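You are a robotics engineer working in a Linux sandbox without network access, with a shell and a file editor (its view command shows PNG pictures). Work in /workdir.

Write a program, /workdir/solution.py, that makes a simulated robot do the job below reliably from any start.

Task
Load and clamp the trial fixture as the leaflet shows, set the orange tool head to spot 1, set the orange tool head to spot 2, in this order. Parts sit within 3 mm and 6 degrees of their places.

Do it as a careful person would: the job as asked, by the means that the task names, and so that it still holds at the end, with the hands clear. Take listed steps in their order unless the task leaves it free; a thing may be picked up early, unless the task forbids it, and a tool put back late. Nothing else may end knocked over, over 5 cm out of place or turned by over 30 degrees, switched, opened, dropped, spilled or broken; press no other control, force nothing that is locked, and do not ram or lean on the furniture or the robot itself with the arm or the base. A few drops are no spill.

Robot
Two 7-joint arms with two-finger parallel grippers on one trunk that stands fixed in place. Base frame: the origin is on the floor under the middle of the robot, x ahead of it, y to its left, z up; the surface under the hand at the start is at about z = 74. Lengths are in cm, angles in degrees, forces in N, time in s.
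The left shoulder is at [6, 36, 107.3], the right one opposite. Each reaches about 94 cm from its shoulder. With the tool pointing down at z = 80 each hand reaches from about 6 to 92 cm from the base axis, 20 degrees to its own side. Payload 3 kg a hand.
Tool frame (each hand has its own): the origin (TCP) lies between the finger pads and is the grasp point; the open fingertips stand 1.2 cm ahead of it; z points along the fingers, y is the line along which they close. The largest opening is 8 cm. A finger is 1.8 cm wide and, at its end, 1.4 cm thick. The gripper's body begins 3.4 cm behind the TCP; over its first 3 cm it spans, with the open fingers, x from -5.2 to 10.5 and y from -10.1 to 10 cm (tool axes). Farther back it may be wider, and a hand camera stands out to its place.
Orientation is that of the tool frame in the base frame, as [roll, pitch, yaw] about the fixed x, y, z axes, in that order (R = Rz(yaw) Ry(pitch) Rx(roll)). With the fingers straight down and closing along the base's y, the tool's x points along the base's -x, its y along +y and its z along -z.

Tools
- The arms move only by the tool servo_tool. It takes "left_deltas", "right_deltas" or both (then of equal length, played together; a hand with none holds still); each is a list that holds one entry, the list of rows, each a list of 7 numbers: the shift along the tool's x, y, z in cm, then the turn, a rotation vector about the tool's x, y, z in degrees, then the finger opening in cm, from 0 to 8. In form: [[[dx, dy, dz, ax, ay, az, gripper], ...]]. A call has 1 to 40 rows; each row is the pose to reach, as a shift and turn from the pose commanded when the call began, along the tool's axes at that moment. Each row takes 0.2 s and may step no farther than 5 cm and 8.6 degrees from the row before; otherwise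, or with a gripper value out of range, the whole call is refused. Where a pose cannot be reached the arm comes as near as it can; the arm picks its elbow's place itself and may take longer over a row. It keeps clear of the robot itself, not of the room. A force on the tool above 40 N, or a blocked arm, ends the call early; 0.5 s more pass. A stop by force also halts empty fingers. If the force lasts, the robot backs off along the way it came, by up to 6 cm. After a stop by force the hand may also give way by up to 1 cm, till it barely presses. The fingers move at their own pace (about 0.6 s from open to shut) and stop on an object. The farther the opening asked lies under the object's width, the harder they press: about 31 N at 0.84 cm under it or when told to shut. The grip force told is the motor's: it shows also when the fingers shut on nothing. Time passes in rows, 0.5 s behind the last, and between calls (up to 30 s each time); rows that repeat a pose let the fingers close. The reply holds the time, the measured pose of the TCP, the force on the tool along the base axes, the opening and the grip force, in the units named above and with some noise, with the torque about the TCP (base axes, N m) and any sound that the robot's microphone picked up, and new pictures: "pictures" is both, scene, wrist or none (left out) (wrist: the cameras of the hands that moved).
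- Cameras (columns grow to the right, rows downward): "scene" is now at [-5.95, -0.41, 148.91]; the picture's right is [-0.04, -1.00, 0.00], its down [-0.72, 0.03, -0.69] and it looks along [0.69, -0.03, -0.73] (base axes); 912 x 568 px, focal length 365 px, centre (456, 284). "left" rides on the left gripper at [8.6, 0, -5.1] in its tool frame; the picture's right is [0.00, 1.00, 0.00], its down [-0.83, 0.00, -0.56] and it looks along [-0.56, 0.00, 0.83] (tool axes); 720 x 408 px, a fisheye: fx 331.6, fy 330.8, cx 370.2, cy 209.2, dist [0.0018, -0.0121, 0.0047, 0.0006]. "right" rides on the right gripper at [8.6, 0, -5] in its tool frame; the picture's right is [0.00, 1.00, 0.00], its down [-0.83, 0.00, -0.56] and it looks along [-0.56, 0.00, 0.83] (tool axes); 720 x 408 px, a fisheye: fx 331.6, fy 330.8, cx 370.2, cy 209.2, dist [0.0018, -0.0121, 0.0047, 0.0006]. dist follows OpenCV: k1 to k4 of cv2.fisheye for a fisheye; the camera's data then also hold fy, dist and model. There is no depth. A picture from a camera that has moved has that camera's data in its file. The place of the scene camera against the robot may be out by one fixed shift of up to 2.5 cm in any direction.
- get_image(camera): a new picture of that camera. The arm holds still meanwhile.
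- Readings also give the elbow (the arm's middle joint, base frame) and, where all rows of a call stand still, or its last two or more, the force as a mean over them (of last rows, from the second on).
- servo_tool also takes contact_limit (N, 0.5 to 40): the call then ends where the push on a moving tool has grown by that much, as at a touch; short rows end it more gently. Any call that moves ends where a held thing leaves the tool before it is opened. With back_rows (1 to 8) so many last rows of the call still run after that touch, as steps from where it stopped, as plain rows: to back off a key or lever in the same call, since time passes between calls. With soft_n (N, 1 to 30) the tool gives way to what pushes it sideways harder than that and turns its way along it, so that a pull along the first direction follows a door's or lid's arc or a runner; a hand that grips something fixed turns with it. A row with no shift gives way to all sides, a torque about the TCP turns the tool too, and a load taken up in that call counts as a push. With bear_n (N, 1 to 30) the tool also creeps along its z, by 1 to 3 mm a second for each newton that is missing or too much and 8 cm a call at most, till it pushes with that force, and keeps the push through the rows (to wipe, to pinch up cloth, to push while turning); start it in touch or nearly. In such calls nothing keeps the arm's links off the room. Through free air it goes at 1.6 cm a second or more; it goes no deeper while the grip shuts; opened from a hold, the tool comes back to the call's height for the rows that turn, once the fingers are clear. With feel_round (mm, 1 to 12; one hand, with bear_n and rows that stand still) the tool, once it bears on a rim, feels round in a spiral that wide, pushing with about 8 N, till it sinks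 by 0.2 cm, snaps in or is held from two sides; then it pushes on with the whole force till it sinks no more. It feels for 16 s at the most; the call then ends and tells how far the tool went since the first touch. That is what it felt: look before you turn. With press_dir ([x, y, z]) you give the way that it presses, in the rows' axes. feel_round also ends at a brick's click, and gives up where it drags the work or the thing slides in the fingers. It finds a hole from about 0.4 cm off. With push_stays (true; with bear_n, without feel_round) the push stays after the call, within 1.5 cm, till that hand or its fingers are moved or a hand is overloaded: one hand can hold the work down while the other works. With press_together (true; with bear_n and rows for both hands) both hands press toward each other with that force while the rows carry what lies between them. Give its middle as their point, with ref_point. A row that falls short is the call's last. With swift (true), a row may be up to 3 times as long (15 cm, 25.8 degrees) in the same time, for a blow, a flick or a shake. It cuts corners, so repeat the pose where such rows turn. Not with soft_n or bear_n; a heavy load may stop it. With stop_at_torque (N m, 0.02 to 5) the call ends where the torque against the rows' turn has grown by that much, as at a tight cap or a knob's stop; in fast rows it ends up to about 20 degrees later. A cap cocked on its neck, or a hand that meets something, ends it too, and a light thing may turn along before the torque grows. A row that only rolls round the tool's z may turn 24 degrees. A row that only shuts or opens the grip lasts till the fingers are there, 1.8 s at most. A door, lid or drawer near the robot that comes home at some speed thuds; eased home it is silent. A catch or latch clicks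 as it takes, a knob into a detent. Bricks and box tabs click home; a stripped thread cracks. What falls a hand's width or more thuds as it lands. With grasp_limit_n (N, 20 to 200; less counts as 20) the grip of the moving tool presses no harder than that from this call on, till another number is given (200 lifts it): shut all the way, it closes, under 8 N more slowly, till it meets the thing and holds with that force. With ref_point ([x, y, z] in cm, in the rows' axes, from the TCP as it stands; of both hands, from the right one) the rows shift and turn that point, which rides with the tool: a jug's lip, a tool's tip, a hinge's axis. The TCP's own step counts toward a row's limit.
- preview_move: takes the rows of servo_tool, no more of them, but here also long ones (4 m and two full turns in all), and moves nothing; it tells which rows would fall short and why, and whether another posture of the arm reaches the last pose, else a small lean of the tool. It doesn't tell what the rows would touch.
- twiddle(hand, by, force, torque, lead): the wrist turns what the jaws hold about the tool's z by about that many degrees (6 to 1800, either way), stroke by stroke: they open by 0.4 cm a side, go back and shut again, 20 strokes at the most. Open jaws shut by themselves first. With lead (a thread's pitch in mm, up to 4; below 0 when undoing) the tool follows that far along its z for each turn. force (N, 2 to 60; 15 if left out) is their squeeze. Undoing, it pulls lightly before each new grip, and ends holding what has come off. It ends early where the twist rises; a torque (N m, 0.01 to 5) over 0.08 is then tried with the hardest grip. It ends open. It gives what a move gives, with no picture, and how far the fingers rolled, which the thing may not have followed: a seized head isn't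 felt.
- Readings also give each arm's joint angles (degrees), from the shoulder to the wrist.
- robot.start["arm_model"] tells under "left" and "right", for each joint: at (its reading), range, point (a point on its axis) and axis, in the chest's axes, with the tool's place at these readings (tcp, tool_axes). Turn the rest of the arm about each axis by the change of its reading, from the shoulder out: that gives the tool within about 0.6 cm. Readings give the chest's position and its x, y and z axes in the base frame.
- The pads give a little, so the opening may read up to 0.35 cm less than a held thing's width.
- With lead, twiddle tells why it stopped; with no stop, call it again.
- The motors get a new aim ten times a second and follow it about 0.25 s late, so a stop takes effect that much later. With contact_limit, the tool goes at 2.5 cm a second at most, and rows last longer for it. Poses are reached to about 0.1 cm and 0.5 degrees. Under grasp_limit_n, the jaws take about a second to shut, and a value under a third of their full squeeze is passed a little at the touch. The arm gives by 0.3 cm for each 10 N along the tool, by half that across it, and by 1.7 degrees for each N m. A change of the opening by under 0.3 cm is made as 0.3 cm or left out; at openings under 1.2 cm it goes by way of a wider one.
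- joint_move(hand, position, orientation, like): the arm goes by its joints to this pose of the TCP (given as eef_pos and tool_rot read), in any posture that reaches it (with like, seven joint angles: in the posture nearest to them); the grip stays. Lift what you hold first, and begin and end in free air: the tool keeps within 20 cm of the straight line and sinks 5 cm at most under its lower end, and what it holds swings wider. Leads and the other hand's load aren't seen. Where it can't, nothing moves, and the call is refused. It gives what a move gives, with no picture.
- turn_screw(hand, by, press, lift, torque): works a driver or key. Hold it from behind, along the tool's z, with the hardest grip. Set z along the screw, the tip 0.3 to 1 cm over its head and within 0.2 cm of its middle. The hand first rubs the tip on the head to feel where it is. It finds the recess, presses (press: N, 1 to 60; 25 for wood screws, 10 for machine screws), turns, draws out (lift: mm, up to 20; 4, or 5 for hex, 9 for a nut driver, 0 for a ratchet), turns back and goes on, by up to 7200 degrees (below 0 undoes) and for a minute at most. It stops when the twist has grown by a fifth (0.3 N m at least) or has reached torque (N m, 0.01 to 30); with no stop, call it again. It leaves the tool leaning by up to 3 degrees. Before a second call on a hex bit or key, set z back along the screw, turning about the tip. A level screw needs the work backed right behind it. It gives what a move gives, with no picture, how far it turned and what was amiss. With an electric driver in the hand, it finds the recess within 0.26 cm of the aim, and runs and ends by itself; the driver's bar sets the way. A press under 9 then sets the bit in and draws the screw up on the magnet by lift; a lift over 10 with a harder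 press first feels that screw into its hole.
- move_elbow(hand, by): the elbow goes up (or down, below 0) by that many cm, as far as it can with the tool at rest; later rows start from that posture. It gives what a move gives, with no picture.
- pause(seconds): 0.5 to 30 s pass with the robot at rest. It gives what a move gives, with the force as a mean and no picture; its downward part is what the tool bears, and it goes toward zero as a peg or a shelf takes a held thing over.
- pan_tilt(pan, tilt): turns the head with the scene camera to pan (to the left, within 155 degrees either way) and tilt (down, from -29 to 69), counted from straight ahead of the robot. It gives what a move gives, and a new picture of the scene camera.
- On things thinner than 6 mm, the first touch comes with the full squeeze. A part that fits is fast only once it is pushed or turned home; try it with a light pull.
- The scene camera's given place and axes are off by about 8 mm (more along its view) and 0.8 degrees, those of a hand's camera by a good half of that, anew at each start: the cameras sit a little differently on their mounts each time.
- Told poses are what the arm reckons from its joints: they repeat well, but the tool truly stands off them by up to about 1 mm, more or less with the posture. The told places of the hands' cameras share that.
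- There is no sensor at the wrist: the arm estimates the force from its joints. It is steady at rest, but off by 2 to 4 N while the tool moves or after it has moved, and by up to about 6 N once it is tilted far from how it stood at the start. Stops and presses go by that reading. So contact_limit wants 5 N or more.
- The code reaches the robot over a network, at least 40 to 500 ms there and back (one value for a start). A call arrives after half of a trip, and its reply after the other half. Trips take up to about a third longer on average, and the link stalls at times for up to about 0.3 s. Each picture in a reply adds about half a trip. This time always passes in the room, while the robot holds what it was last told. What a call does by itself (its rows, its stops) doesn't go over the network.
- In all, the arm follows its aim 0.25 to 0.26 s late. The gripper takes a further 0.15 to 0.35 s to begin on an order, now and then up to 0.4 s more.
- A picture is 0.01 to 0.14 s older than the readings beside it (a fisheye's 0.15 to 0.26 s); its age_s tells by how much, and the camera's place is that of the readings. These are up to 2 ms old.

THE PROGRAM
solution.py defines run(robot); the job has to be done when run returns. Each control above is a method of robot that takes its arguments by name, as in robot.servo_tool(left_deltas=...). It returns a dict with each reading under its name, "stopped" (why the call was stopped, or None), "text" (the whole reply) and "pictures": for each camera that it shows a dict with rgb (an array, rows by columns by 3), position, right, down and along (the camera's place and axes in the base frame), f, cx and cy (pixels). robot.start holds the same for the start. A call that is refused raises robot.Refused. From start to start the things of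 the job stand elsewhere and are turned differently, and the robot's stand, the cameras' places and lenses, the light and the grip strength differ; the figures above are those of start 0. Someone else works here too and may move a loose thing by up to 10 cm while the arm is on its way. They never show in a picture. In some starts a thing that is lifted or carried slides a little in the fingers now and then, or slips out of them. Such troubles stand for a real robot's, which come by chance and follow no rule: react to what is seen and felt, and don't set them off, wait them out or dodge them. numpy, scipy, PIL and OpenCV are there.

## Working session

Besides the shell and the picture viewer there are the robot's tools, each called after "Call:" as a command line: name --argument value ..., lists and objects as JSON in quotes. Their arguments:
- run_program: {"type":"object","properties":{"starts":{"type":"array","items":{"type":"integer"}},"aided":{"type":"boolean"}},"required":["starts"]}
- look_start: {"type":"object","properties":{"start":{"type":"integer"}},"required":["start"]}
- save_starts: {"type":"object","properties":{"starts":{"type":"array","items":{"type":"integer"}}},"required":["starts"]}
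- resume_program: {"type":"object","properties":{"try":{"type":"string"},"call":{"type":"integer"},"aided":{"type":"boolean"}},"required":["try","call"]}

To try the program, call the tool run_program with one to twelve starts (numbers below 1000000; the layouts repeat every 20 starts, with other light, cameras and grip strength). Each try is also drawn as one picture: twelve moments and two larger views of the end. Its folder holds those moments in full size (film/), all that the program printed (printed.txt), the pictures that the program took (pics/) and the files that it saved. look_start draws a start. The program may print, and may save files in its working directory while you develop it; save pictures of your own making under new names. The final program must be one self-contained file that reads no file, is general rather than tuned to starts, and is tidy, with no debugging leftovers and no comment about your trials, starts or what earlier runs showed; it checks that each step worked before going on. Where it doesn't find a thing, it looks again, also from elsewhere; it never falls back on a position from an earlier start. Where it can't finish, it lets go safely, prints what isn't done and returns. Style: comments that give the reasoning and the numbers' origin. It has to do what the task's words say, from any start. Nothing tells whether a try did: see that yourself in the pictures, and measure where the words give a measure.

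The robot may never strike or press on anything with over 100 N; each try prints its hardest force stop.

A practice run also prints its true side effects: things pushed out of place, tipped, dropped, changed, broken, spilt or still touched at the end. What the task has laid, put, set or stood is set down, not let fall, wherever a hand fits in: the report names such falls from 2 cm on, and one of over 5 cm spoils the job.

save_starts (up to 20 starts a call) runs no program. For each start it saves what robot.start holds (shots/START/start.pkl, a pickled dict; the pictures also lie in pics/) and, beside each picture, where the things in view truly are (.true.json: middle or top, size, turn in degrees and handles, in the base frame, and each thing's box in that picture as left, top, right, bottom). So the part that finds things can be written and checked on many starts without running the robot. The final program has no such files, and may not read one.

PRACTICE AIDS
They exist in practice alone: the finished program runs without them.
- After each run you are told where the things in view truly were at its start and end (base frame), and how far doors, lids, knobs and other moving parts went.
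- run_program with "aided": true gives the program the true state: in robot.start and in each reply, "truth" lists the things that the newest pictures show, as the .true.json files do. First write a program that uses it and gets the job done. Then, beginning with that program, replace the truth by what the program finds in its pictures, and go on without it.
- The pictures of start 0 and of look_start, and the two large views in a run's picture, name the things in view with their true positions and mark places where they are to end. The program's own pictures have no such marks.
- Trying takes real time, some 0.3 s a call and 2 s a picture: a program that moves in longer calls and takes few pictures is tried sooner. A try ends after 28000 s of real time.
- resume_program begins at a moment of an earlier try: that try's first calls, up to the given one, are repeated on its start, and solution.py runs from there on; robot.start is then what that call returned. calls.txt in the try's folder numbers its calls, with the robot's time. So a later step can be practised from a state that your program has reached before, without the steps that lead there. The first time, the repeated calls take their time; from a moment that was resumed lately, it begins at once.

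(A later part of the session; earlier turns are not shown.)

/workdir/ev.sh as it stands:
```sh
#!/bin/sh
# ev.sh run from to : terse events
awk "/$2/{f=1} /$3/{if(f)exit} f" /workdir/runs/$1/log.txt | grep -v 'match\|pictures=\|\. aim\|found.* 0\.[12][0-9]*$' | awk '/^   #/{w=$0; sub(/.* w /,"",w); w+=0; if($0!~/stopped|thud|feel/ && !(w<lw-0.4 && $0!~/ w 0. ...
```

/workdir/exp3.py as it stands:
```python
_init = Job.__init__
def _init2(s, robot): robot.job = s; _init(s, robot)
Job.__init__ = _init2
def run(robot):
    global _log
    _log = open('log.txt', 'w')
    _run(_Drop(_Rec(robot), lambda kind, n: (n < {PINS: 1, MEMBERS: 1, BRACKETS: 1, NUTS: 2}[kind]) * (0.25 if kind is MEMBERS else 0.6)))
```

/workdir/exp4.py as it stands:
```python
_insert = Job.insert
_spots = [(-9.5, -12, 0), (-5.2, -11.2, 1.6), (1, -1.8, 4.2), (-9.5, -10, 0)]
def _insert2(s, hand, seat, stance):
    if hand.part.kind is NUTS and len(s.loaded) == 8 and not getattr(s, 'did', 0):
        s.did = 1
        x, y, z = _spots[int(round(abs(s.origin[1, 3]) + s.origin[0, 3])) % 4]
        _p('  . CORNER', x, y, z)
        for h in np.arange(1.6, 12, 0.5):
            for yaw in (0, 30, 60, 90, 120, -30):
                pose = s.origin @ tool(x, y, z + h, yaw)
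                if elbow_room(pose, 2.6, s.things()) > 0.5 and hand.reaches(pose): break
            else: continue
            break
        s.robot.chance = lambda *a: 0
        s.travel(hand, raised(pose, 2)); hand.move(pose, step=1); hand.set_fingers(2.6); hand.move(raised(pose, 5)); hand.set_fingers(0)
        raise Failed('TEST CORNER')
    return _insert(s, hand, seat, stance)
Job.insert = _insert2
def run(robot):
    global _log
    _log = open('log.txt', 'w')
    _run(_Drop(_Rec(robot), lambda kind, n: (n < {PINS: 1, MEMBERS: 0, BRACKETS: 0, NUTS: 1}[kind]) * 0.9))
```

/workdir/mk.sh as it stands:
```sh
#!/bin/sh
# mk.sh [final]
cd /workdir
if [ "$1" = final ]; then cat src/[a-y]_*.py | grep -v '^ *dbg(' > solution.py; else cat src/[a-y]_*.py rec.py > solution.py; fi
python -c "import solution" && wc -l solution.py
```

Call:
run_program --starts '[143,149,147,141]'

```text
start 143: the program crashed; ended at 0 s after 0 calls; force stops 0; side effects: none; picture: runs/018_start143/film.png
truly, at the start (base frame, cm): locating pin middle [74.2, -16.6, 76.1], turned 144.0 degrees; seat bracket middle [58.4, 52.2, 76.0], turned -112.0 degrees; locating pin middle [48.2, -30.3, 76.1], turned -99.0 degrees; seat bracket middle [46.7, 7.5, 76.0], turned -173.0 degrees; short cross member middle [60.0, -22.2, 74.8], turned 0.0 degrees; black weld nut middle [55.4, -36.8, 77.1], turned -87.0 degrees; black weld nut middle [55.8, -42.8, 77.1], turned -70.0 degrees; black weld nut middle [61.4, -36.5, 77.1], turned -53.0 degrees; black weld nut middle [61.8, -42.5, 77.1], turned -36.0 degrees; orange tool head middle [69.5, 27.5, 84.5], slid to 0.0 (shut 0.0, open 34.5); left toggle clamp middle [53.5, 8.5, 81.8], turned to 85.0 degrees (shut 0.0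, open 85.0); right toggle clamp middle [53.5, -4.5, 81.8], turned to 85.0 degrees (shut 0.0, open 85.0); grey parts board middle [61.6, -39.5, 75.3], turned -87.0 degrees
truly, at the end (base frame, cm): locating pin middle [74.2, -16.6, 76.1], turned 144.0 degrees; seat bracket middle [58.4, 52.2, 76.0], turned -112.0 degrees; locating pin middle [48.2, -30.3, 76.1], turned -99.0 degrees; seat bracket middle [46.7, 7.5, 76.0], turned -173.0 degrees; short cross member middle [60.0, -22.2, 74.8], turned 0.0 degrees; black weld nut middle [55.4, -36.8, 77.1], turned -87.0 degrees; black weld nut middle [55.8, -42.8, 77.1], turned -70.0 degrees; black weld nut middle [61.4, -36.5, 77.1], turned -53.0 degrees; black weld nut middle [61.8, -42.5, 77.1], turned -36.0 degrees; orange tool head middle [69.5, 27.5, 84.5], slid to 0.0 (shut 0.0, open 34.5); left toggle clamp middle [53.5, 8.5, 81.8], turned to 85.0 degrees (shut 0.0, open 85.0); right toggle clamp middle [53.5, -4.5, 81.8], turned to 85.0 degrees (shut 0.0, open 85.0); grey parts board middle [61.6, -39.5, 75.3], turned -87.0 degrees
truly, parts that move: orange tool head slides from 0 (shut) to 345 (open) mm: 0 at the start, 0 to 0 on the way, 0 at the end; left toggle clamp turns from 0 (shut) to 85 (open) degrees: 85 at the start, 85 to 85 on the way, 85 at the end; right toggle clamp turns from 0 (shut) to 85 (open) degrees: 85 at the start, 85 to 85 on the way, 85 at the end
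Traceback (most recent call last):
  File "solution.py", line 1823, in run
    _run(_Drop(_Rec(robot), lambda kind, n: (n < {PINS: 1, MEMBERS: 0, BRACKETS: 0, NUTS: 1}[kind]) * 0.9))
    ~~~~^^^^^^^^^^^^^^^^^^^^^^^^^^^^^^^^^^^^^^^^^^^^^^^^^^^^^^^^^^^^^^^^^^^^^^^^^^^^^^^^^^^^^^^^^^^^^^^^^^^
  File "solution.py", line 1739, in run
    while steps and attempt(robot, *steps[0]):
                    ~~~~~~~^^^^^^^^^^^^^^^^^^
  File "solution.py", line 1723, in attempt
    step(*arguments)
    ~~~~^^^^^^^^^^^^
  File "solution.py", line 1393, in prepare
    self.overview = self.survey()
                    ~~~~~~~~~~~^^
  File "solution.py", line 1328, in survey
    views.append(self.look(hand, apply(self.origin, [x, y * hand.side, 0]), distance,
                 ~~~~~~~~~^^^^^^^^^^^^^^^^^^^^^^^^^^^^^^^^^^^^^^^^^^^^^^^^^^^^^^^^^^^
  File "solution.py", line 1125, in look
    self.approach(hand, pose, 8.0)
    ~~~~~~~~~~~~~^^^^^^^^^^^^^^^^^
  File "solution.py", line 997, in approach
    self.travel(hand, goal)
    ~~~~~~~~~~~^^^^^^^^^^^^
  File "solution.py", line 966, in travel
    self.park(*(other for other in self.hands if other is not hand))
    ~~~~~~~~~^^^^^^^^^^^^^^^^^^^^^^^^^^^^^^^^^^^^^^^^^^^^^^^^^^^^^^^
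  File "solution.py", line 982, in park
    self.travel(hand, hand.home)
    ~~~~~~~~~~~^^^^^^^^^^^^^^^^^
  File "solution.py", line 977, in travel
    hand.move(start, *corners, end, goal, step=3.5 if hand.part else 4.5)
    ~~~~~~~~~^^^^^^^^^^^^^^^^^^^^^^^^^^^^^^^^^^^^^^^^^^^^^^^^^^^^^^^^^^^^
  File "solution.py", line 816, in move
    self.servo(poses[1:count + 1], **options)
    ~~~~~~~~~~^^^^^^^^^^^^^^^^^^^^^^^^^^^^^^^
  File "solution.py", line 804, in servo
    self.read(self.robot.servo_tool(**{self.name + "_deltas": [rows]}, **options))
              ~~~~~~~~~~~~~~~~~~~~~^^^^^^^^^^^^^^^^^^^^^^^^^^^^^^^^^^^^^^^^^^^^^^
  File "solution.py", line 1792, in servo_tool
    hand = s.job.hands[h == 'right']
           ^^^^^^^^^^^
AttributeError: 'function' object has no attribute 'hands'

start 149: the program crashed; ended at 0 s after 0 calls; force stops 0; side effects: none; picture: runs/018_start149/film.png
truly, at the start (base frame, cm): locating pin middle [74.5, -21.4, 76.1], turned 19.0 degrees; seat bracket middle [47.5, 45.5, 76.0], turned -137.0 degrees; locating pin middle [62.5, -10.3, 76.1], turned 117.0 degrees; seat bracket middle [46.8, 19.3, 76.0], turned 46.0 degrees; short cross member middle [46.2, -5.5, 74.8], turned -84.0 degrees; black weld nut middle [51.6, -25.6, 77.1], turned -100.0 degrees; black weld nut middle [50.5, -31.5, 77.1], turned -83.0 degrees; black weld nut middle [57.5, -26.6, 77.1], turned -66.0 degrees; black weld nut middle [56.5, -32.5, 77.1], turned -49.0 degrees; orange tool head middle [69.5, 32.5, 84.5], slid to 0.0 (shut 0.0, open 34.5); left toggle clamp middle [53.5, 13.5, 81.8], turned to 85.0 degrees (shut 0.0, open 85.0); right toggle clamp middle [53.5, 0.5, 81.8], turned to 85.0 degrees (shut 0.0, open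 85.0); grey parts board middle [57.0, -29.5, 75.3], turned -100.0 degrees; leaflet middle [89.1, -1.0, 87.3], turned -90.0 degrees
truly, at the end (base frame, cm): locating pin middle [74.5, -21.4, 76.1], turned 19.0 degrees; seat bracket middle [47.5, 45.5, 76.0], turned -137.0 degrees; locating pin middle [62.5, -10.3, 76.1], turned 117.0 degrees; seat bracket middle [46.8, 19.3, 76.0], turned 46.0 degrees; short cross member middle [46.2, -5.5, 74.8], turned -84.0 degrees; black weld nut middle [51.6, -25.6, 77.1], turned -100.0 degrees; black weld nut middle [50.5, -31.5, 77.1], turned -83.0 degrees; black weld nut middle [57.5, -26.6, 77.1], turned -66.0 degrees; black weld nut middle [56.5, -32.5, 77.1], turned -49.0 degrees; orange tool head middle [69.5, 32.5, 84.5], slid to 0.0 (shut 0.0, open 34.5); left toggle clamp middle [53.5, 13.5, 81.8], turned to 85.0 degrees (shut 0.0, open 85.0); right toggle clamp middle [53.5, 0.5, 81.8], turned to 85.0 degrees (shut 0.0, open 85.0); grey parts board middle [57.0, -29.5, 75.3], turned -100.0 degrees; leaflet middle [89.1, -1.0, 87.3], turned -90.0 degrees
truly, parts that move: orange tool head slides from 0 (shut) to 345 (open) mm: 0 at the start, 0 to 0 on the way, 0 at the end; left toggle clamp turns from 0 (shut) to 85 (open) degrees: 85 at the start, 85 to 85 on the way, 85 at the end; right toggle clamp turns from 0 (shut) to 85 (open) degrees: 85 at the start, 85 to 85 on the way, 85 at the end
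Traceback (most recent call last):
  File "solution.py", line 1823, in run
    _run(_Drop(_Rec(robot), lambda kind, n: (n < {PINS: 1, MEMBERS: 0, BRACKETS: 0, NUTS: 1}[kind]) * 0.9))
    ~~~~^^^^^^^^^^^^^^^^^^^^^^^^^^^^^^^^^^^^^^^^^^^^^^^^^^^^^^^^^^^^^^^^^^^^^^^^^^^^^^^^^^^^^^^^^^^^^^^^^^^
  File "solution.py", line 1739, in run
    while steps and attempt(robot, *steps[0]):
                    ~~~~~~~^^^^^^^^^^^^^^^^^^
  File "solution.py", line 1723, in attempt
    step(*arguments)
    ~~~~^^^^^^^^^^^^
  File "solution.py", line 1393, in prepare
    self.overview = self.survey()
                    ~~~~~~~~~~~^^
  File "solution.py", line 1328, in survey
    views.append(self.look(hand, apply(self.origin, [x, y * hand.side, 0]), distance,
                 ~~~~~~~~~^^^^^^^^^^^^^^^^^^^^^^^^^^^^^^^^^^^^^^^^^^^^^^^^^^^^^^^^^^^
  File "solution.py", line 1125, in look
    self.approach(hand, pose, 8.0)
    ~~~~~~~~~~~~~^^^^^^^^^^^^^^^^^
  File "solution.py", line 997, in approach
    self.travel(hand, goal)
    ~~~~~~~~~~~^^^^^^^^^^^^
  File "solution.py", line 966, in travel
    self.park(*(other for other in self.hands if other is not hand))
    ~~~~~~~~~^^^^^^^^^^^^^^^^^^^^^^^^^^^^^^^^^^^^^^^^^^^^^^^^^^^^^^^
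  File "solution.py", line 982, in park
    self.travel(hand, hand.home)
    ~~~~~~~~~~~^^^^^^^^^^^^^^^^^
  File "solution.py", line 977, in travel
    hand.move(start, *corners, end, goal, step=3.5 if hand.part else 4.5)
    ~~~~~~~~~^^^^^^^^^^^^^^^^^^^^^^^^^^^^^^^^^^^^^^^^^^^^^^^^^^^^^^^^^^^^
  File "solution.py", line 816, in move
    self.servo(poses[1:count + 1], **options)
    ~~~~~~~~~~^^^^^^^^^^^^^^^^^^^^^^^^^^^^^^^
  File "solution.py", line 804, in servo
    self.read(self.robot.servo_tool(**{self.name + "_deltas": [rows]}, **options))
              ~~~~~~~~~~~~~~~~~~~~~^^^^^^^^^^^^^^^^^^^^^^^^^^^^^^^^^^^^^^^^^^^^^^
  File "solution.py", line 1792, in servo_tool
    hand = s.job.hands[h == 'right']
           ^^^^^^^^^^^
AttributeError: 'function' object has no attribute 'hands'

start 147: the program crashed; ended at 0 s after 0 calls; force stops 0; side effects: none; picture: runs/018_start147/film.png
truly, at the start (base frame, cm): locating pin middle [51.1, -11.9, 76.1], turned 51.0 degrees; seat bracket middle [44.5, 48.9, 76.0], turned -167.0 degrees; locating pin middle [43.6, -14.1, 76.1], turned -74.0 degrees; seat bracket middle [41.9, 26.5, 76.0], turned -73.0 degrees; short cross member middle [55.6, -5.4, 74.8], turned 2.0 degrees; black weld nut middle [61.7, -18.3, 77.1], turned -92.0 degrees; black weld nut middle [61.5, -24.3, 77.1], turned -75.0 degrees; black weld nut middle [67.7, -18.5, 77.1], turned -58.0 degrees; black weld nut middle [67.5, -24.5, 77.1], turned -41.0 degrees; orange tool head middle [64.5, 42.5, 84.5], slid to 0.0 (shut 0.0, open 34.5); left toggle clamp middle [48.5, 23.5, 81.8], turned to 85.0 degrees (shut 0.0, open 85.0); right toggle clamp middle [48.5, 10.5, 81.8], turned to 85.0 degrees (shut 0.0, open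 85.0); grey parts board middle [67.6, -21.5, 75.3], turned -92.0 degrees
truly, at the end (base frame, cm): locating pin middle [51.1, -11.9, 76.1], turned 51.0 degrees; seat bracket middle [44.5, 48.9, 76.0], turned -167.0 degrees; locating pin middle [43.6, -14.1, 76.1], turned -74.0 degrees; seat bracket middle [41.9, 26.5, 76.0], turned -73.0 degrees; short cross member middle [55.6, -5.4, 74.8], turned 2.0 degrees; black weld nut middle [61.7, -18.3, 77.1], turned -92.0 degrees; black weld nut middle [61.5, -24.3, 77.1], turned -75.0 degrees; black weld nut middle [67.7, -18.5, 77.1], turned -58.0 degrees; black weld nut middle [67.5, -24.5, 77.1], turned -41.0 degrees; orange tool head middle [64.5, 42.5, 84.5], slid to 0.0 (shut 0.0, open 34.5); left toggle clamp middle [48.5, 23.5, 81.8], turned to 85.0 degrees (shut 0.0, open 85.0); right toggle clamp middle [48.5, 10.5, 81.8], turned to 85.0 degrees (shut 0.0, open 85.0); grey parts board middle [67.6, -21.5, 75.3], turned -92.0 degrees
truly, parts that move: orange tool head slides from 0 (shut) to 345 (open) mm: 0 at the start, 0 to 0 on the way, 0 at the end; left toggle clamp turns from 0 (shut) to 85 (open) degrees: 85 at the start, 85 to 85 on the way, 85 at the end; right toggle clamp turns from 0 (shut) to 85 (open) degrees: 85 at the start, 85 to 85 on the way, 85 at the end
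Traceback (most recent call last):
  File "solution.py", line 1823, in run
    _run(_Drop(_Rec(robot), lambda kind, n: (n < {PINS: 1, MEMBERS: 0, BRACKETS: 0, NUTS: 1}[kind]) * 0.9))
    ~~~~^^^^^^^^^^^^^^^^^^^^^^^^^^^^^^^^^^^^^^^^^^^^^^^^^^^^^^^^^^^^^^^^^^^^^^^^^^^^^^^^^^^^^^^^^^^^^^^^^^^
  File "solution.py", line 1739, in run
    while steps and attempt(robot, *steps[0]):
                    ~~~~~~~^^^^^^^^^^^^^^^^^^
  File "solution.py", line 1723, in attempt
    step(*arguments)
    ~~~~^^^^^^^^^^^^
  File "solution.py", line 1393, in prepare
    self.overview = self.survey()
                    ~~~~~~~~~~~^^
  File "solution.py", line 1328, in survey
    views.append(self.look(hand, apply(self.origin, [x, y * hand.side, 0]), distance,
                 ~~~~~~~~~^^^^^^^^^^^^^^^^^^^^^^^^^^^^^^^^^^^^^^^^^^^^^^^^^^^^^^^^^^^
  File "solution.py", line 1125, in look
    self.approach(hand, pose, 8.0)
    ~~~~~~~~~~~~~^^^^^^^^^^^^^^^^^
  File "solution.py", line 997, in approach
    self.travel(hand, goal)
    ~~~~~~~~~~~^^^^^^^^^^^^
  File "solution.py", line 966, in travel
    self.park(*(other for other in self.hands if other is not hand))
    ~~~~~~~~~^^^^^^^^^^^^^^^^^^^^^^^^^^^^^^^^^^^^^^^^^^^^^^^^^^^^^^^
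  File "solution.py", line 982, in park
    self.travel(hand, hand.home)
    ~~~~~~~~~~~^^^^^^^^^^^^^^^^^
  File "solution.py", line 977, in travel
    hand.move(start, *corners, end, goal, step=3.5 if hand.part else 4.5)
    ~~~~~~~~~^^^^^^^^^^^^^^^^^^^^^^^^^^^^^^^^^^^^^^^^^^^^^^^^^^^^^^^^^^^^
  File "solution.py", line 816, in move
    self.servo(poses[1:count + 1], **options)
    ~~~~~~~~~~^^^^^^^^^^^^^^^^^^^^^^^^^^^^^^^
  File "solution.py", line 804, in servo
    self.read(self.robot.servo_tool(**{self.name + "_deltas": [rows]}, **options))
              ~~~~~~~~~~~~~~~~~~~~~^^^^^^^^^^^^^^^^^^^^^^^^^^^^^^^^^^^^^^^^^^^^^^
  File "solution.py", line 1792, in servo_tool
    hand = s.job.hands[h == 'right']
           ^^^^^^^^^^^
AttributeError: 'function' object has no attribute 'hands'

start 141: the program crashed; ended at 0 s after 0 calls; force stops 0; side effects: none; picture: runs/018_start141/film.png
truly, at the start (base frame, cm): locating pin middle [61.7, -31.3, 76.1], turned 110.0 degrees; seat bracket middle [55.5, 62.3, 76.0], turned -60.0 degrees; locating pin middle [43.2, -13.7, 76.1], turned 57.0 degrees; seat bracket middle [46.7, 39.3, 76.0], turned -42.0 degrees; short cross member middle [56.3, -4.7, 74.8], turned 3.0 degrees; black weld nut middle [50.6, -17.2, 77.1], turned -92.0 degrees; black weld nut middle [50.4, -23.2, 77.1], turned -75.0 degrees; black weld nut middle [56.6, -17.4, 77.1], turned -58.0 degrees; black weld nut middle [56.4, -23.4, 77.1], turned -41.0 degrees; orange tool head middle [69.5, 42.5, 84.5], slid to 0.0 (shut 0.0, open 34.5); grey parts board middle [56.5, -20.4, 75.3], turned -92.0 degrees; left toggle clamp middle [53.5, 23.5, 81.8], turned to 85.0 degrees (shut 0.0, open 85.0); right toggle clamp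 middle [53.5, 10.5, 81.8], turned to 85.0 degrees (shut 0.0, open 85.0); leaflet middle [88.6, 17.1, 87.3], turned -90.0 degrees
truly, at the end (base frame, cm): locating pin middle [61.7, -31.3, 76.1], turned 110.0 degrees; seat bracket middle [55.5, 62.3, 76.0], turned -60.0 degrees; locating pin middle [43.2, -13.7, 76.1], turned 57.0 degrees; seat bracket middle [46.7, 39.3, 76.0], turned -42.0 degrees; short cross member middle [56.3, -4.7, 74.8], turned 3.0 degrees; black weld nut middle [50.6, -17.2, 77.1], turned -92.0 degrees; black weld nut middle [50.4, -23.2, 77.1], turned -75.0 degrees; black weld nut middle [56.6, -17.4, 77.1], turned -58.0 degrees; black weld nut middle [56.4, -23.4, 77.1], turned -41.0 degrees; orange tool head middle [69.5, 42.5, 84.5], slid to 0.0 (shut 0.0, open 34.5); grey parts board middle [56.5, -20.4, 75.3], turned -92.0 degrees; left toggle clamp middle [53.5, 23.5, 81.8], turned to 85.0 degrees (shut 0.0, open 85.0); right toggle clamp middle [53.5, 10.5, 81.8], turned to 85.0 degrees (shut 0.0, open 85.0); leaflet middle [88.6, 17.1, 87.3], turned -90.0 degrees
truly, parts that move: orange tool head slides from 0 (shut) to 345 (open) mm: 0 at the start, 0 to 0 on the way, 0 at the end; left toggle clamp turns from 0 (shut) to 85 (open) degrees: 85 at the start, 85 to 85 on the way, 85 at the end; right toggle clamp turns from 0 (shut) to 85 (open) degrees: 85 at the start, 85 to 85 on the way, 85 at the end
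Traceback (most recent call last):
  File "solution.py", line 1823, in run
    _run(_Drop(_Rec(robot), lambda kind, n: (n < {PINS: 1, MEMBERS: 0, BRACKETS: 0, NUTS: 1}[kind]) * 0.9))
    ~~~~^^^^^^^^^^^^^^^^^^^^^^^^^^^^^^^^^^^^^^^^^^^^^^^^^^^^^^^^^^^^^^^^^^^^^^^^^^^^^^^^^^^^^^^^^^^^^^^^^^^
  File "solution.py", line 1739, in run
    while steps and attempt(robot, *steps[0]):
                    ~~~~~~~^^^^^^^^^^^^^^^^^^
  File "solution.py", line 1723, in attempt
    step(*arguments)
    ~~~~^^^^^^^^^^^^
  File "solution.py", line 1393, in prepare
    self.overview = self.survey()
                    ~~~~~~~~~~~^^
  File "solution.py", line 1328, in survey
    views.append(self.look(hand, apply(self.origin, [x, y * hand.side, 0]), distance,
                 ~~~~~~~~~^^^^^^^^^^^^^^^^^^^^^^^^^^^^^^^^^^^^^^^^^^^^^^^^^^^^^^^^^^^
  File "solution.py", line 1125, in look
    self.approach(hand, pose, 8.0)
    ~~~~~~~~~~~~~^^^^^^^^^^^^^^^^^
  File "solution.py", line 997, in approach
    self.travel(hand, goal)
    ~~~~~~~~~~~^^^^^^^^^^^^
  File "solution.py", line 966, in travel
    self.park(*(other for other in self.hands if other is not hand))
    ~~~~~~~~~^^^^^^^^^^^^^^^^^^^^^^^^^^^^^^^^^^^^^^^^^^^^^^^^^^^^^^^
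  File "solution.py", line 982, in park
    self.travel(hand, hand.home)
    ~~~~~~~~~~~^^^^^^^^^^^^^^^^^
  File "solution.py", line 977, in travel
    hand.move(start, *corners, end, goal, step=3.5 if hand.part else 4.5)
    ~~~~~~~~~^^^^^^^^^^^^^^^^^^^^^^^^^^^^^^^^^^^^^^^^^^^^^^^^^^^^^^^^^^^^
  File "solution.py", line 816, in move
    self.servo(poses[1:count + 1], **options)
    ~~~~~~~~~~^^^^^^^^^^^^^^^^^^^^^^^^^^^^^^^
  File "solution.py", line 804, in servo
    self.read(self.robot.servo_tool(**{self.name + "_deltas": [rows]}, **options))
              ~~~~~~~~~~~~~~~~~~~~~^^^^^^^^^^^^^^^^^^^^^^^^^^^^^^^^^^^^^^^^^^^^^^
  File "solution.py", line 1792, in servo_tool
    hand = s.job.hands[h == 'right']
           ^^^^^^^^^^^
AttributeError: 'function' object has no attribute 'hands'
```

```bash
cd /workdir && head -3 exp3.py && (head -3 exp3.py; cat exp4.py) > e.tmp && mv e.tmp exp4.py && ./mk.sh && cat drop2.py exp4.py >> solution.py && python -c "import solution"
```

```text
_init = Job.__init__
def _init2(s, robot): robot.job = s; _init(s, robot)
Job.__init__ = _init2
1780 solution.py
```

Call:
run_program --starts '[143]'

```text
start 143: the program ran to its end; ended at 1314 s after 422 calls; force stops 0; side effects: none; picture: runs/019_start143/film.png
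truly, at the start (base frame, cm): locating pin middle [74.2, -16.6, 76.1], turned 144.0 degrees; seat bracket middle [58.4, 52.2, 76.0], turned -112.0 degrees; locating pin middle [48.2, -30.3, 76.1], turned -99.0 degrees; seat bracket middle [46.7, 7.5, 76.0], turned -173.0 degrees; short cross member middle [60.0, -22.2, 74.8], turned 0.0 degrees; black weld nut middle [55.4, -36.8, 77.1], turned -87.0 degrees; black weld nut middle [55.8, -42.8, 77.1], turned -70.0 degrees; black weld nut middle [61.4, -36.5, 77.1], turned -53.0 degrees; black weld nut middle [61.8, -42.5, 77.1], turned -36.0 degrees; orange tool head middle [69.5, 27.5, 84.5], slid to 0.0 (shut 0.0, open 34.5); left toggle clamp middle [53.5, 8.5, 81.8], turned to 85.0 degrees (shut 0.0, open 85.0); right toggle clamp middle [53.5, -4.5, 81.8], turned to 85.0 degrees (shut 0.0, open 85.0); grey parts board middle [61.6, -39.5, 75.3], turned -87.0 degrees
truly, at the end (base frame, cm): locating pin middle [62.0, 14.8, 77.9], turned -155.0 degrees; seat bracket middle [62.1, 8.5, 80.2], turned -90.0 degrees; locating pin middle [62.0, -10.8, 77.9], turned 147.0 degrees; seat bracket middle [62.1, -4.6, 80.2], turned -90.0 degrees; short cross member middle [62.0, 2.0, 78.8], turned 90.0 degrees; black weld nut middle [62.0, 10.9, 79.0], turned -96.0 degrees; black weld nut middle [62.0, -6.9, 79.0], turned -90.0 degrees; black weld nut middle [62.0, -2.1, 79.0], turned -90.0 degrees; black weld nut middle [62.0, 6.1, 79.0], turned -30.0 degrees; orange tool head middle [69.5, -4.5, 84.5], slid to 32.01 (shut 0.0, open 34.5); grey parts board middle [61.6, -39.5, 75.3], turned -87.0 degrees
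truly, parts that move: orange tool head slides from 0 (shut) to 345 (open) mm: 0 at the start, 0 to 320.1 on the way, 320.1 at the end; left toggle clamp turns from 0 (shut) to 85 (open) degrees: 85 at the start, -0 to 85 on the way, -0 at the end; right toggle clamp turns from 0 (shut) to 85 (open) degrees: 85 at the start, 0.2 to 85 on the way, 0.2 at the end
load locating pin 1: TEST DROP
load weld nut 1: TEST DROP
load weld nut 4: TEST CORNER
load weld nut 4: no weld nut is found where a hand can take it
The job is done.
```

```bash
cd /workdir && grep -A12 '\. drag' runs/019_start143/log.txt | cut -c1-200; ./ev.sh 019_start143 'DROP' 'clamp' | grep -v '\. hold\|\. left\|\. seat' | head -40
```

```text
  . drag left [51.77 -9.71 76.84] [ 0.09  0.69 -0.72] [-0.  -8.4  0. ] -92.0
   # 340 1082.0 r [39.99, -56.02, 105.96] [-179.9, 0.3, 179.9] w 7.97 f [0.2, 1.8, -2.2] j [-24, -26, -6, 147, -3, 59, -28]  
   # 341 1090.1 l [51.64, -9.8, 79.9] [-154.9, -37.1, 44.1] w 0.0 f [-0.4, -0.4, -1.0] j [38, 62, 25, 66, -48, 95, -56]  
   # 342 1093.5 l [51.83, -9.78, 76.6] [-154.5, -37.4, 43.9] w 0.0 f [0.1, -2.0, 1.2] j [40, 67, 24, 63, -49, 94, -56] contact_limit=6 stopped in row 13 (left hand): the force on the tool changed by a
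   # 343 1096.4 l [51.88, -14.66, 76.77] [-154.6, -37.2, 44.2] w 0.0 f [-0.9, 2.3, 8.6] j [51, 85, 20, 27, -47, 106, -66] bear_n=7  
   # 344 1097.8 l [51.84, -14.71, 77.93] [-154.3, -37.1, 43.9] w 0.0 f [-1.7, -1.0, -1.5] j [52, 80, 15, 33, -42, 104, -65]  
load weld nut 4: no weld nut is found where a hand can take it
   # 345 1104.2 l [40.07, 56.06, 105.97] [180.0, 0.2, -180.0] w 0.0 f [1.0, -1.5, -0.6] j [-21, -26, -9, 147, -5, 59, -27]  
   # 346 1107.7 r [52.47, -18.46, 93.39] [-179.9, -20.1, 130.7] w 7.97 f [2.6, 0.9, -0.7] j [-7, 8, 23, 130, 19, 53, 52]  
   # 347 1108.5 r [52.47, -18.47, 93.39] [-180.0, -20.0, 130.8] w 7.97 f [2.6, 0.8, -0.6] j [-7, 8, 23, 131, 19, 52, 52] pictures=wrist  
   # 348 1112.6 r [50.11, -20.5, 93.19] [-179.8, -9.9, -139.5] w 7.97 f [0.7, 0.4, -1.0] j [-6, 3, 26, 136, -6, 51, -16]  
   # 349 1113.5 r [50.12, -20.51, 93.19] [-179.8, -9.9, -139.6] w 7.97 f [0.7, 0.6, -1.0] j [-6, 3, 26, 136, -6, 51, -16] pictures=wrist  
  . match weld nut [ 54.38 -42.08  76.63  -0.    -0.    37.01] 0.14 2 1
 . DROP pin 20
load pin 1: TEST DROP
 . found pin [54.26 7.23 76.59] -90.47 87.87 0.38
 . found pin [80.9 -9.69 74.88] 97.93 91.89 0.31
 . found pin [68.96 1.56 76.57] 77.9 99.1 0.31
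 . choose pin 206.55 left [-0.4 0. 2.15] [68.96 1.56 76.97] yaw -12.0 tilt 0.0 4.9
 # 145 485.9 l [68.93,1.53,77.0] [-180.0,-0.2,167.8] w 4.18 f [0.0,-2.5,0.2] 
 . aside 103.94 [48.08 26.84 75.31] 17.8 90.0 41
 # 149 527.0 l [48.11,26.86,75.4] [-180.0,-0.2,-161.9] w 4.18 f [-0.6,0.3,2.6]  row 9 TOUCH
 . found pin [47.95 26.82 74.87] 112.3 101.13 0.31
 . choose pin 1.33 right [0. 0. 3.6] [ 74.22 -16.62 77.6 ] yaw 30.0 tilt -0.0 2.55
 # 185 660.9 r [74.22,-16.59,77.65] [-179.9,0.0,-150.1] w 1.09 f [2.1,2.4,-0.5] 
 . choose pin 104.2 left [-1.03 0. 3.55] [47.35 28.27 75.62] yaw -68.0 tilt -30.0 2.35
 # 200 699.7 l [47.56,28.41,75.59] [-180.0,29.9,107.1] w 1.06 f [-2.0,0.3,2.9] 
 . aside 2.16 [45.38 -2.84 77.61] -150.0 3.23 1
 # 204 714.0 l [45.4,-2.87,77.7] [-179.7,-68.1,29.9] w 1.06 f [-0.3,1.7,0.9]  row 9 TOUCH
 . found pin [46.12 -2.47 76.16] -0.0 0.0 0.54
 . choose pin 1.71 right [0.3 0. 3.84] [45.97 -2.21 77.84] yaw 120.0 tilt 20.0 2.55
 # 220 763.1 r [45.96,-2.19,77.82] [-179.9,-19.6,-60.3] w 1.09 f [1.2,-1.0,0.1] 
 . choose cross member 2.3 right [0. 0. 1.45] [ 60.03 -22.21 75.47] yaw -0.06 tilt -0.0 7.0
 # 234 791.4 r [60.05,-22.22,75.45] [-179.8,0.2,179.7] w 5.58 f [1.9,-0.7,-0.1] 
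 . choose bracket 2.9 left [ 2.08 -2. 3.6 ] [59.48 49.62 77.62] yaw -112.68 tilt 35.0 1.63
 # 249 831.0 l [59.44,49.68,77.6] [-179.6,-35.1,67.2] w 0.22 f [-2.2,-0.1,-0.6] 
 . choose bracket 4.41 right [ 2.08 -2. 3.6 ] [45.04 5.24 77.56] yaw -172.74 tilt 35.0 1.63
 # 265 873.5 r [45.06,5.18,77.53] [-179.7,-34.9,7.5] w 0.22 f [-0.9,1.3,-0.1] 
 . choose nut 3.49 right [0. 0. 1.35] [ 55.44 -36.82 77.98] yaw 1.69 tilt -0.0 3.3
 # 280 909.2 r [55.4,-36.83,78.02] [179.6,-0.4,-177.2] w 1.82 f [2.1,-0.1,-0.2] 
 . DROP nut 27
load nut 1: TEST DROP
 . choose nut 2.04 right [0. 0. 1.35] [ 61.8 -42.47 77.95] yaw -5.52 tilt -0.0 3.3
 # 294 949.2 r [61.83,-42.47,77.96] [-180.0,0.4,174.2] w 1.82 f [1.4,-1.3,0.7] 
 . choose nut 1.87 right [0. 0. 1.35] [ 61.43 -36.47 77.98] yaw 37.29 tilt -0.0 3.3
 # 313 995.5 r [61.49,-36.52,77.9] [-179.7,0.2,-142.7] w 1.82 f [0.5,0.5,1.5] 
 . choose nut 3.17 right [0. 0. 1.35] [ 55.79 -42.82 77.96] yaw 20.58 tilt -0.0 3.3
 # 329 1028.2 r [55.87,-42.82,77.96] [-179.8,0.0,-159.9] w 1.82 f [0.6,-0.1,0.0] 
 . CORNER -9.5 -12 0
load nut 4: TEST CORNER
 . found nut [ 52.49 -10.06 74.47] 31.63 0.0 0.52
 . drag left [51.77 -9.71 76.84] [ 0.09 0.69 -0.72] [-0. -8.4 0. ] -92.0
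 # 342 1093.5 l [51.83,-9.78,76.6] [-154.5,-37.4,43.9] w 0.0 f [0.1,-2.0,1.2]  row 13 TOUCH
```

Call:
run_program --starts '[149,147,141]'

```text
start 149: the program ran to its end; ended at 2487 s after 651 calls; force stops 2, the hardest at 45 N; side effects: none; picture: runs/020_start149/film.png
truly, at the start (base frame, cm): locating pin middle [74.5, -21.4, 76.1], turned 19.0 degrees; seat bracket middle [47.5, 45.5, 76.0], turned -137.0 degrees; locating pin middle [62.5, -10.3, 76.1], turned 117.0 degrees; seat bracket middle [46.8, 19.3, 76.0], turned 46.0 degrees; short cross member middle [46.2, -5.5, 74.8], turned -84.0 degrees; black weld nut middle [51.6, -25.6, 77.1], turned -100.0 degrees; black weld nut middle [50.5, -31.5, 77.1], turned -83.0 degrees; black weld nut middle [57.5, -26.6, 77.1], turned -66.0 degrees; black weld nut middle [56.5, -32.5, 77.1], turned -49.0 degrees; orange tool head middle [69.5, 32.5, 84.5], slid to 0.0 (shut 0.0, open 34.5); left toggle clamp middle [53.5, 13.5, 81.8], turned to 85.0 degrees (shut 0.0, open 85.0); right toggle clamp middle [53.5, 0.5, 81.8], turned to 85.0 degrees (shut 0.0, open 85.0); grey parts board middle [57.0, -29.5, 75.3], turned -100.0 degrees; leaflet middle [89.1, -1.0, 87.3], turned -90.0 degrees
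truly, at the end (base frame, cm): locating pin middle [62.0, 19.8, 77.9], turned -172.0 degrees; seat bracket middle [62.0, 13.5, 80.2], turned -89.0 degrees; locating pin middle [62.0, -5.8, 77.9], turned 16.0 degrees; seat bracket middle [62.0, 0.5, 80.2], turned -90.0 degrees; short cross member middle [61.9, 7.0, 78.8], turned -90.0 degrees; black weld nut middle [60.5, 11.4, 79.5], turned -8.0 degrees; black weld nut middle [50.5, -31.5, 77.1], turned -83.0 degrees; black weld nut middle [57.5, -26.6, 77.1], turned -66.0 degrees; black weld nut middle [56.5, -32.5, 77.1], turned -49.0 degrees; orange tool head middle [69.5, 32.5, 84.5], slid to 0.0 (shut 0.0, open 34.5); grey parts board middle [57.0, -29.5, 75.3], turned -100.0 degrees
truly, parts that move: orange tool head slides from 0 (shut) to 345 (open) mm: 0 at the start, 0 to 0 on the way, 0 at the end; left toggle clamp turns from 0 (shut) to 85 (open) degrees: 85 at the start, 85 to 85 on the way, 85 at the end; right toggle clamp turns from 0 (shut) to 85 (open) degrees: 85 at the start, 85 to 85 on the way, 85 at the end
load locating pin 1: TEST DROP
load locating pin 1: stopped in row 9 (left hand): the held thing left the tool; the commanded pose is now the measured one
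load locating pin 1: no locating pin is found where a hand can take it
load locating pin 2: stopped in row 23 (left hand): the held thing left the tool; the commanded pose is now the measured one
load locating pin 2: no locating pin is found where a hand can take it
load locating pin 2: stopped in row 4 (left hand): the force on the tool passed its limit at 45 N (the readings are from after the stop); the commanded pose is now the measured one
load seat bracket 1: stopped in row 8 (left hand): the held thing left the tool; the commanded pose is now the measured one
load weld nut 1: TEST DROP
load weld nut 1: no weld nut is found where a hand can take it
load weld nut 1: no weld nut is found where a hand can take it
load weld nut 1: the weld nut did not come between the fingers as it should
load weld nut 1: the right arm fell short of its goal
load weld nut 1: the weld nut did not come between the fingers as it should
Not done: load weld nut 1, load weld nut 2, load weld nut 3, load weld nut 4, shut clamp 1, shut clamp 2, set the tool head to spot 1, set the tool head to spot 2

start 147: the program ran to its end; ended at 1900 s after 497 calls; force stops 0; side effects: none; picture: runs/020_start147/film.png
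truly, at the start (base frame, cm): locating pin middle [51.1, -11.9, 76.1], turned 51.0 degrees; seat bracket middle [44.5, 48.9, 76.0], turned -167.0 degrees; locating pin middle [43.6, -14.1, 76.1], turned -74.0 degrees; seat bracket middle [41.9, 26.5, 76.0], turned -73.0 degrees; short cross member middle [55.6, -5.4, 74.8], turned 2.0 degrees; black weld nut middle [61.7, -18.3, 77.1], turned -92.0 degrees; black weld nut middle [61.5, -24.3, 77.1], turned -75.0 degrees; black weld nut middle [67.7, -18.5, 77.1], turned -58.0 degrees; black weld nut middle [67.5, -24.5, 77.1], turned -41.0 degrees; orange tool head middle [64.5, 42.5, 84.5], slid to 0.0 (shut 0.0, open 34.5); left toggle clamp middle [48.5, 23.5, 81.8], turned to 85.0 degrees (shut 0.0, open 85.0); right toggle clamp middle [48.5, 10.5, 81.8], turned to 85.0 degrees (shut 0.0, open 85.0); grey parts board middle [67.6, -21.5, 75.3], turned -92.0 degrees
truly, at the end (base frame, cm): locating pin middle [57.0, 4.2, 77.9], turned -33.0 degrees; seat bracket middle [45.8, -1.7, 77.5], turned 0.0 degrees; locating pin middle [57.0, 29.8, 77.9], turned -119.0 degrees; seat bracket middle [28.2, -2.2, 75.5], turned 0.0 degrees; short cross member middle [39.6, -1.8, 75.4], turned 0.0 degrees; black weld nut middle [24.9, -2.3, 73.8], turned 61.0 degrees; black weld nut middle [42.7, -1.7, 75.9], turned 0.0 degrees; black weld nut middle [39.9, -0.2, 75.3], turned 90.0 degrees; black weld nut middle [28.7, -2.4, 74.3], turned 61.0 degrees; orange tool head middle [64.5, 42.5, 84.5], slid to 0.0 (shut 0.0, open 34.5); left toggle clamp middle [48.5, 23.5, 81.8], turned to 85.0 degrees (shut 0.0, open 85.0)
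truly, parts that move: orange tool head slides from 0 (shut) to 345 (open) mm: 0 at the start, 0 to 0 on the way, 0 at the end; left toggle clamp turns from 0 (shut) to 85 (open) degrees: 85 at the start, 85 to 85 on the way, 85 at the end; right toggle clamp turns from 0 (shut) to 85 (open) degrees: 85 at the start, 85 to 85 on the way, 85 at the end
load locating pin 2: TEST DROP
load weld nut 1: TEST DROP
load weld nut 1: the weld nut is no longer where it was
load weld nut 4: TEST CORNER
load weld nut 4: no weld nut is found where a hand can take it
load weld nut 4: no weld nut is found where a hand can take it
load weld nut 4: no weld nut is found where a hand can take it
load weld nut 4: no weld nut is found where a hand can take it
load weld nut 4: the weld nut does not go home
Not done: load weld nut 4, shut clamp 1, shut clamp 2, set the tool head to spot 1, set the tool head to spot 2

start 141: the program ran to its end; ended at 1094 s after 370 calls; force stops 0; side effects: none; picture: runs/020_start141/film.png
truly, at the start (base frame, cm): locating pin middle [61.7, -31.3, 76.1], turned 110.0 degrees; seat bracket middle [55.5, 62.3, 76.0], turned -60.0 degrees; locating pin middle [43.2, -13.7, 76.1], turned 57.0 degrees; seat bracket middle [46.7, 39.3, 76.0], turned -42.0 degrees; short cross member middle [56.3, -4.7, 74.8], turned 3.0 degrees; black weld nut middle [50.6, -17.2, 77.1], turned -92.0 degrees; black weld nut middle [50.4, -23.2, 77.1], turned -75.0 degrees; black weld nut middle [56.6, -17.4, 77.1], turned -58.0 degrees; black weld nut middle [56.4, -23.4, 77.1], turned -41.0 degrees; orange tool head middle [69.5, 42.5, 84.5], slid to 0.0 (shut 0.0, open 34.5); grey parts board middle [56.5, -20.4, 75.3], turned -92.0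 degrees; left toggle clamp middle [53.5, 23.5, 81.8], turned to 85.0 degrees (shut 0.0, open 85.0); right toggle clamp middle [53.5, 10.5, 81.8], turned to 85.0 degrees (shut 0.0, open 85.0); leaflet middle [88.6, 17.1, 87.3], turned -90.0 degrees
truly, at the end (base frame, cm): locating pin middle [62.0, 29.8, 77.9], turned -39.0 degrees; seat bracket middle [62.1, 23.5, 80.2], turned -90.0 degrees; locating pin middle [62.0, 4.2, 77.9], turned -42.0 degrees; seat bracket middle [62.1, 10.5, 80.2], turned -90.0 degrees; short cross member middle [62.1, 16.9, 78.8], turned -90.0 degrees; black weld nut middle [62.1, 25.9, 79.0], turned 30.0 degrees; black weld nut middle [62.1, 12.9, 79.0], turned 30.0 degrees; black weld nut middle [62.0, 21.1, 79.0], turned 30.0 degrees; black weld nut middle [62.1, 8.1, 79.0], turned 150.0 degrees; orange tool head middle [69.5, 10.5, 84.5], slid to 32.0 (shut 0.0, open 34.5); left toggle clamp middle [57.1, 23.5, 83.3], turned to 0.2 degrees (shut 0.0, open 85.0)
truly, parts that move: orange tool head slides from 0 (shut) to 345 (open) mm: 0 at the start, 0 to 320 on the way, 320 at the end; left toggle clamp turns from 0 (shut) to 85 (open) degrees: 85 at the start, 0.2 to 85 on the way, 0.2 at the end; right toggle clamp turns from 0 (shut) to 85 (open) degrees: 85 at the start, -0 to 85 on the way, -0 at the end
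load locating pin 1: TEST DROP
load weld nut 1: TEST DROP
load weld nut 4: TEST CORNER
load weld nut 4: no weld nut is found where a hand can take it
The job is done.
```

```bash
cd /workdir && ./ev.sh 020_start147 'CORNER' 'Not done' | head -50; echo; ./ev.sh 020_start149 'DROP weld' 'Not done' | head -40
```

```text
 . CORNER 1 -1.8 4.2
load nut 4: TEST CORNER
 . found nut [60.88 3.34 78.56] 0.32 47.38 0.3
 . found nut [58.12 15.2 78.79] 33.73 0.0 0.53
 . drag left [57.25 15.03 81.1 ] [-0.45 0.14 -0.88] [-2.1 3.64 0. ] -295.8
 # 383 1375.9 l [57.23,15.03,81.01] [-158.9,-18.9,112.9] w 0.0 f [-0.7,1.8,1.4]  row 13 TOUCH
load nut 4: no weld nut is found where a hand can take it
 . found nut [56.3 18.53 78.66] 27.9 0.0 0.66
 . drag left [55.54 19.02 80.75] [-0.3 0.17 -0.94] [ 2.42 -1.4 0. ] -99.06
 # 392 1435.9 l [55.59,19.02,80.79] [-159.8,-0.1,59.9] w 0.0 f [-0.6,0.5,1.1]  row 13 TOUCH
load nut 4: no weld nut is found where a hand can take it
 . found nut [58.06 17.48 78.67] 28.06 0.0 0.45
 . drag left [58.96 17.45 80.75] [ 0.34 -0. -0.94] [-2.8 0. 0. ] -98.56
 # 401 1492.9 l [58.97,17.41,80.78] [160.2,0.1,89.9] w 0.0 f [-1.2,0.4,-0.8]  row 13 TOUCH
load nut 4: no weld nut is found where a hand can take it
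 . found nut [57.22 17.43 78.67] 30.79 0.0 0.62
 . drag left [56.35 17.61 80.98] [-0.45 -0.14 -0.88] [ 1.82 -1.05 0. ] -98.56
 # 410 1550.4 l [56.38,17.6,80.81] [-158.7,18.6,67.1] w 0.0 f [0.3,0.9,1.2]  row 13 TOUCH
load nut 4: no weld nut is found where a hand can take it
 . found nut [50.77 25.26 76.59] 172.43 92.52 0.4
 . found nut [58.67 16.6 78.72] 28.13 0.0 0.6
 . choose nut 4.81 left [0. 0. 1.35] [58.67 16.6 79.59] yaw -91.87 tilt 0.0 3.3
 . hold 0.34 slid [-0.18 -0.13 0.13 0.09 -2.86 0.04] 0.34
 # 474 1814.7 l [57.06,8.16,81.95] [-179.6,0.2,-180.0] w 2.09 f [-0.9,1.3,-0.7]  row 6 TOUCH
 # 475 1827.3 l [56.38,7.56,81.78] [-179.8,0.2,-178.8] w 2.09 f [0.9,0.5,6.9] bear_n=10 feel_round=3 
 . left 1.97 [-0.69 -0.63 1.97]
 . hold 0.21 slid [-0.08 -0.01 0.08 0.01 -5.01 0.05] 0.32
 . hold 0.33 slid [-0. -0. -0.01 -0.02 -0.02 0.02] 0.33
 # 481 1838.5 l [56.97,8.15,81.95] [-179.6,-4.8,-179.7] w 2.09 f [-3.2,1.9,-0.2]  row 5 TOUCH
 # 482 1852.4 l [55.83,7.67,81.72] [-179.6,-4.7,-176.7] w 2.09 f [-0.4,0.3,7.7] bear_n=10 feel_round=5 
 . left 1.8 [-1.12 -0.46 1.8 ]
 . hold 0.36 slid [ 0.03 -0.01 -0.01 -0.02 -0.29 0. ] 0.36
 . hold 0.33 slid [ 0.02 -0.01 -0.02 -0.02 -0.1 -0. ] 0.33
 # 488 1863.7 l [57.05,8.22,81.97] [-179.6,-4.8,179.9] w 2.09 f [-1.8,1.7,0.6]  row 6 TOUCH
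 # 489 1877.8 l [55.87,8.36,81.71] [-179.5,-4.8,-177.8] w 2.09 f [-8.0,-5.3,9.1] bear_n=10 feel_round=7 
 . left 1.8 [-1.11 0.18 1.8 ]
 . aside 100.74 [39.99 -0.09 75.44] -0.0 0.05 1
 # 493 1889.0 l [40.02,-0.06,76.53] [-179.7,-5.4,-179.9] w 2.09 f [-0.1,1.8,-0.3]  row 4 TOUCH
load nut 4: the weld nut does not go home

 . DROP nut 28
load nut 1: TEST DROP
 . seat [-0.14 0.05 -0.06 0. -0.01 4.17] 0.11
 . seat [ 0. -0.11 -0.02 0.03 0. 2.89] 0.15
 . seat [-0.04 0.04 -0.16 -0. 0.03 -6.63] 0.12
 . found nut [62.46 14.09 79.27] 21.14 94.07 0.52
 . found nut [62.46 14.17 79.28] 158.0 87.93 0.5
 . drag left [62.18 13.33 82.14] [-0.34 -0.32 -0.88] [-1.75 -3.03 0. ] -296.5
 # 520 1910.7 l [62.17,13.3,82.24] [-158.7,-18.8,172.8] w 0.0 f [-0.9,0.0,2.9]  row 13 TOUCH
load nut 1: no weld nut is found where a hand can take it
 . found nut [47.64 -5.31 74.99] 3.78 41.32 0.37
 . found nut [61.82 13.38 79.24] 1.36 91.19 0.56
 . found nut [61.83 13.38 79.24] 136.26 90.42 0.6
 . drag left [61.89 13.32 81.73] [-0.64 0. -0.77] [-1.05 -1.82 0. ] -297.9
 # 538 2019.9 l [61.91,13.26,81.93] [-179.9,-39.9,179.7] w 0.0 f [-1.8,0.5,2.9]  row 13 TOUCH
load nut 1: no weld nut is found where a hand can take it
 . found nut [60.81 11.71 79.26] -12.06 91.49 0.48
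 . found nut [53.73 13.23 76.65] -94.03 89.56 0.41
 . found nut [60.81 11.72 79.25] -9.99 91.07 0.51
 . choose nut 108.18 left [ 0.14 1.11 -0.05] [61.39 11.75 80.34] yaw -3.0 tilt -0.0 3.3
load nut 1: the weld nut did not come between the fingers as it should
 . found nut [55.62 13.74 76.82] -134.39 52.74 0.31
 . found nut [60.4 10.86 79.36] 34.59 117.03 0.47
 . found nut [60.5 10.9 79.4] 64.19 61.12 0.4
 . found nut [60.49 10.9 79.39] 62.66 61.6 0.43
 . found nut [ 5.24 27.79 74.48] 46.63 0.0 0.33
 . found nut [ 5.24 27.79 74.48] 46.63 0.0 0.33
load nut 1: the right arm fell short of its goal
 . found nut [60.48 10.91 79.39] 60.66 63.59 0.5
 . found nut [56.99 11.51 76.68] -172.29 98.47 0.3
 . found nut [60.5 10.89 79.35] 48.14 62.83 0.57
 . choose nut 109.6 left [-0.4 0.42 1.61] [61.11 10.77 80.45] yaw -15.0 tilt 0.0 3.4
load nut 1: the weld nut did not come between the fingers as it should
```

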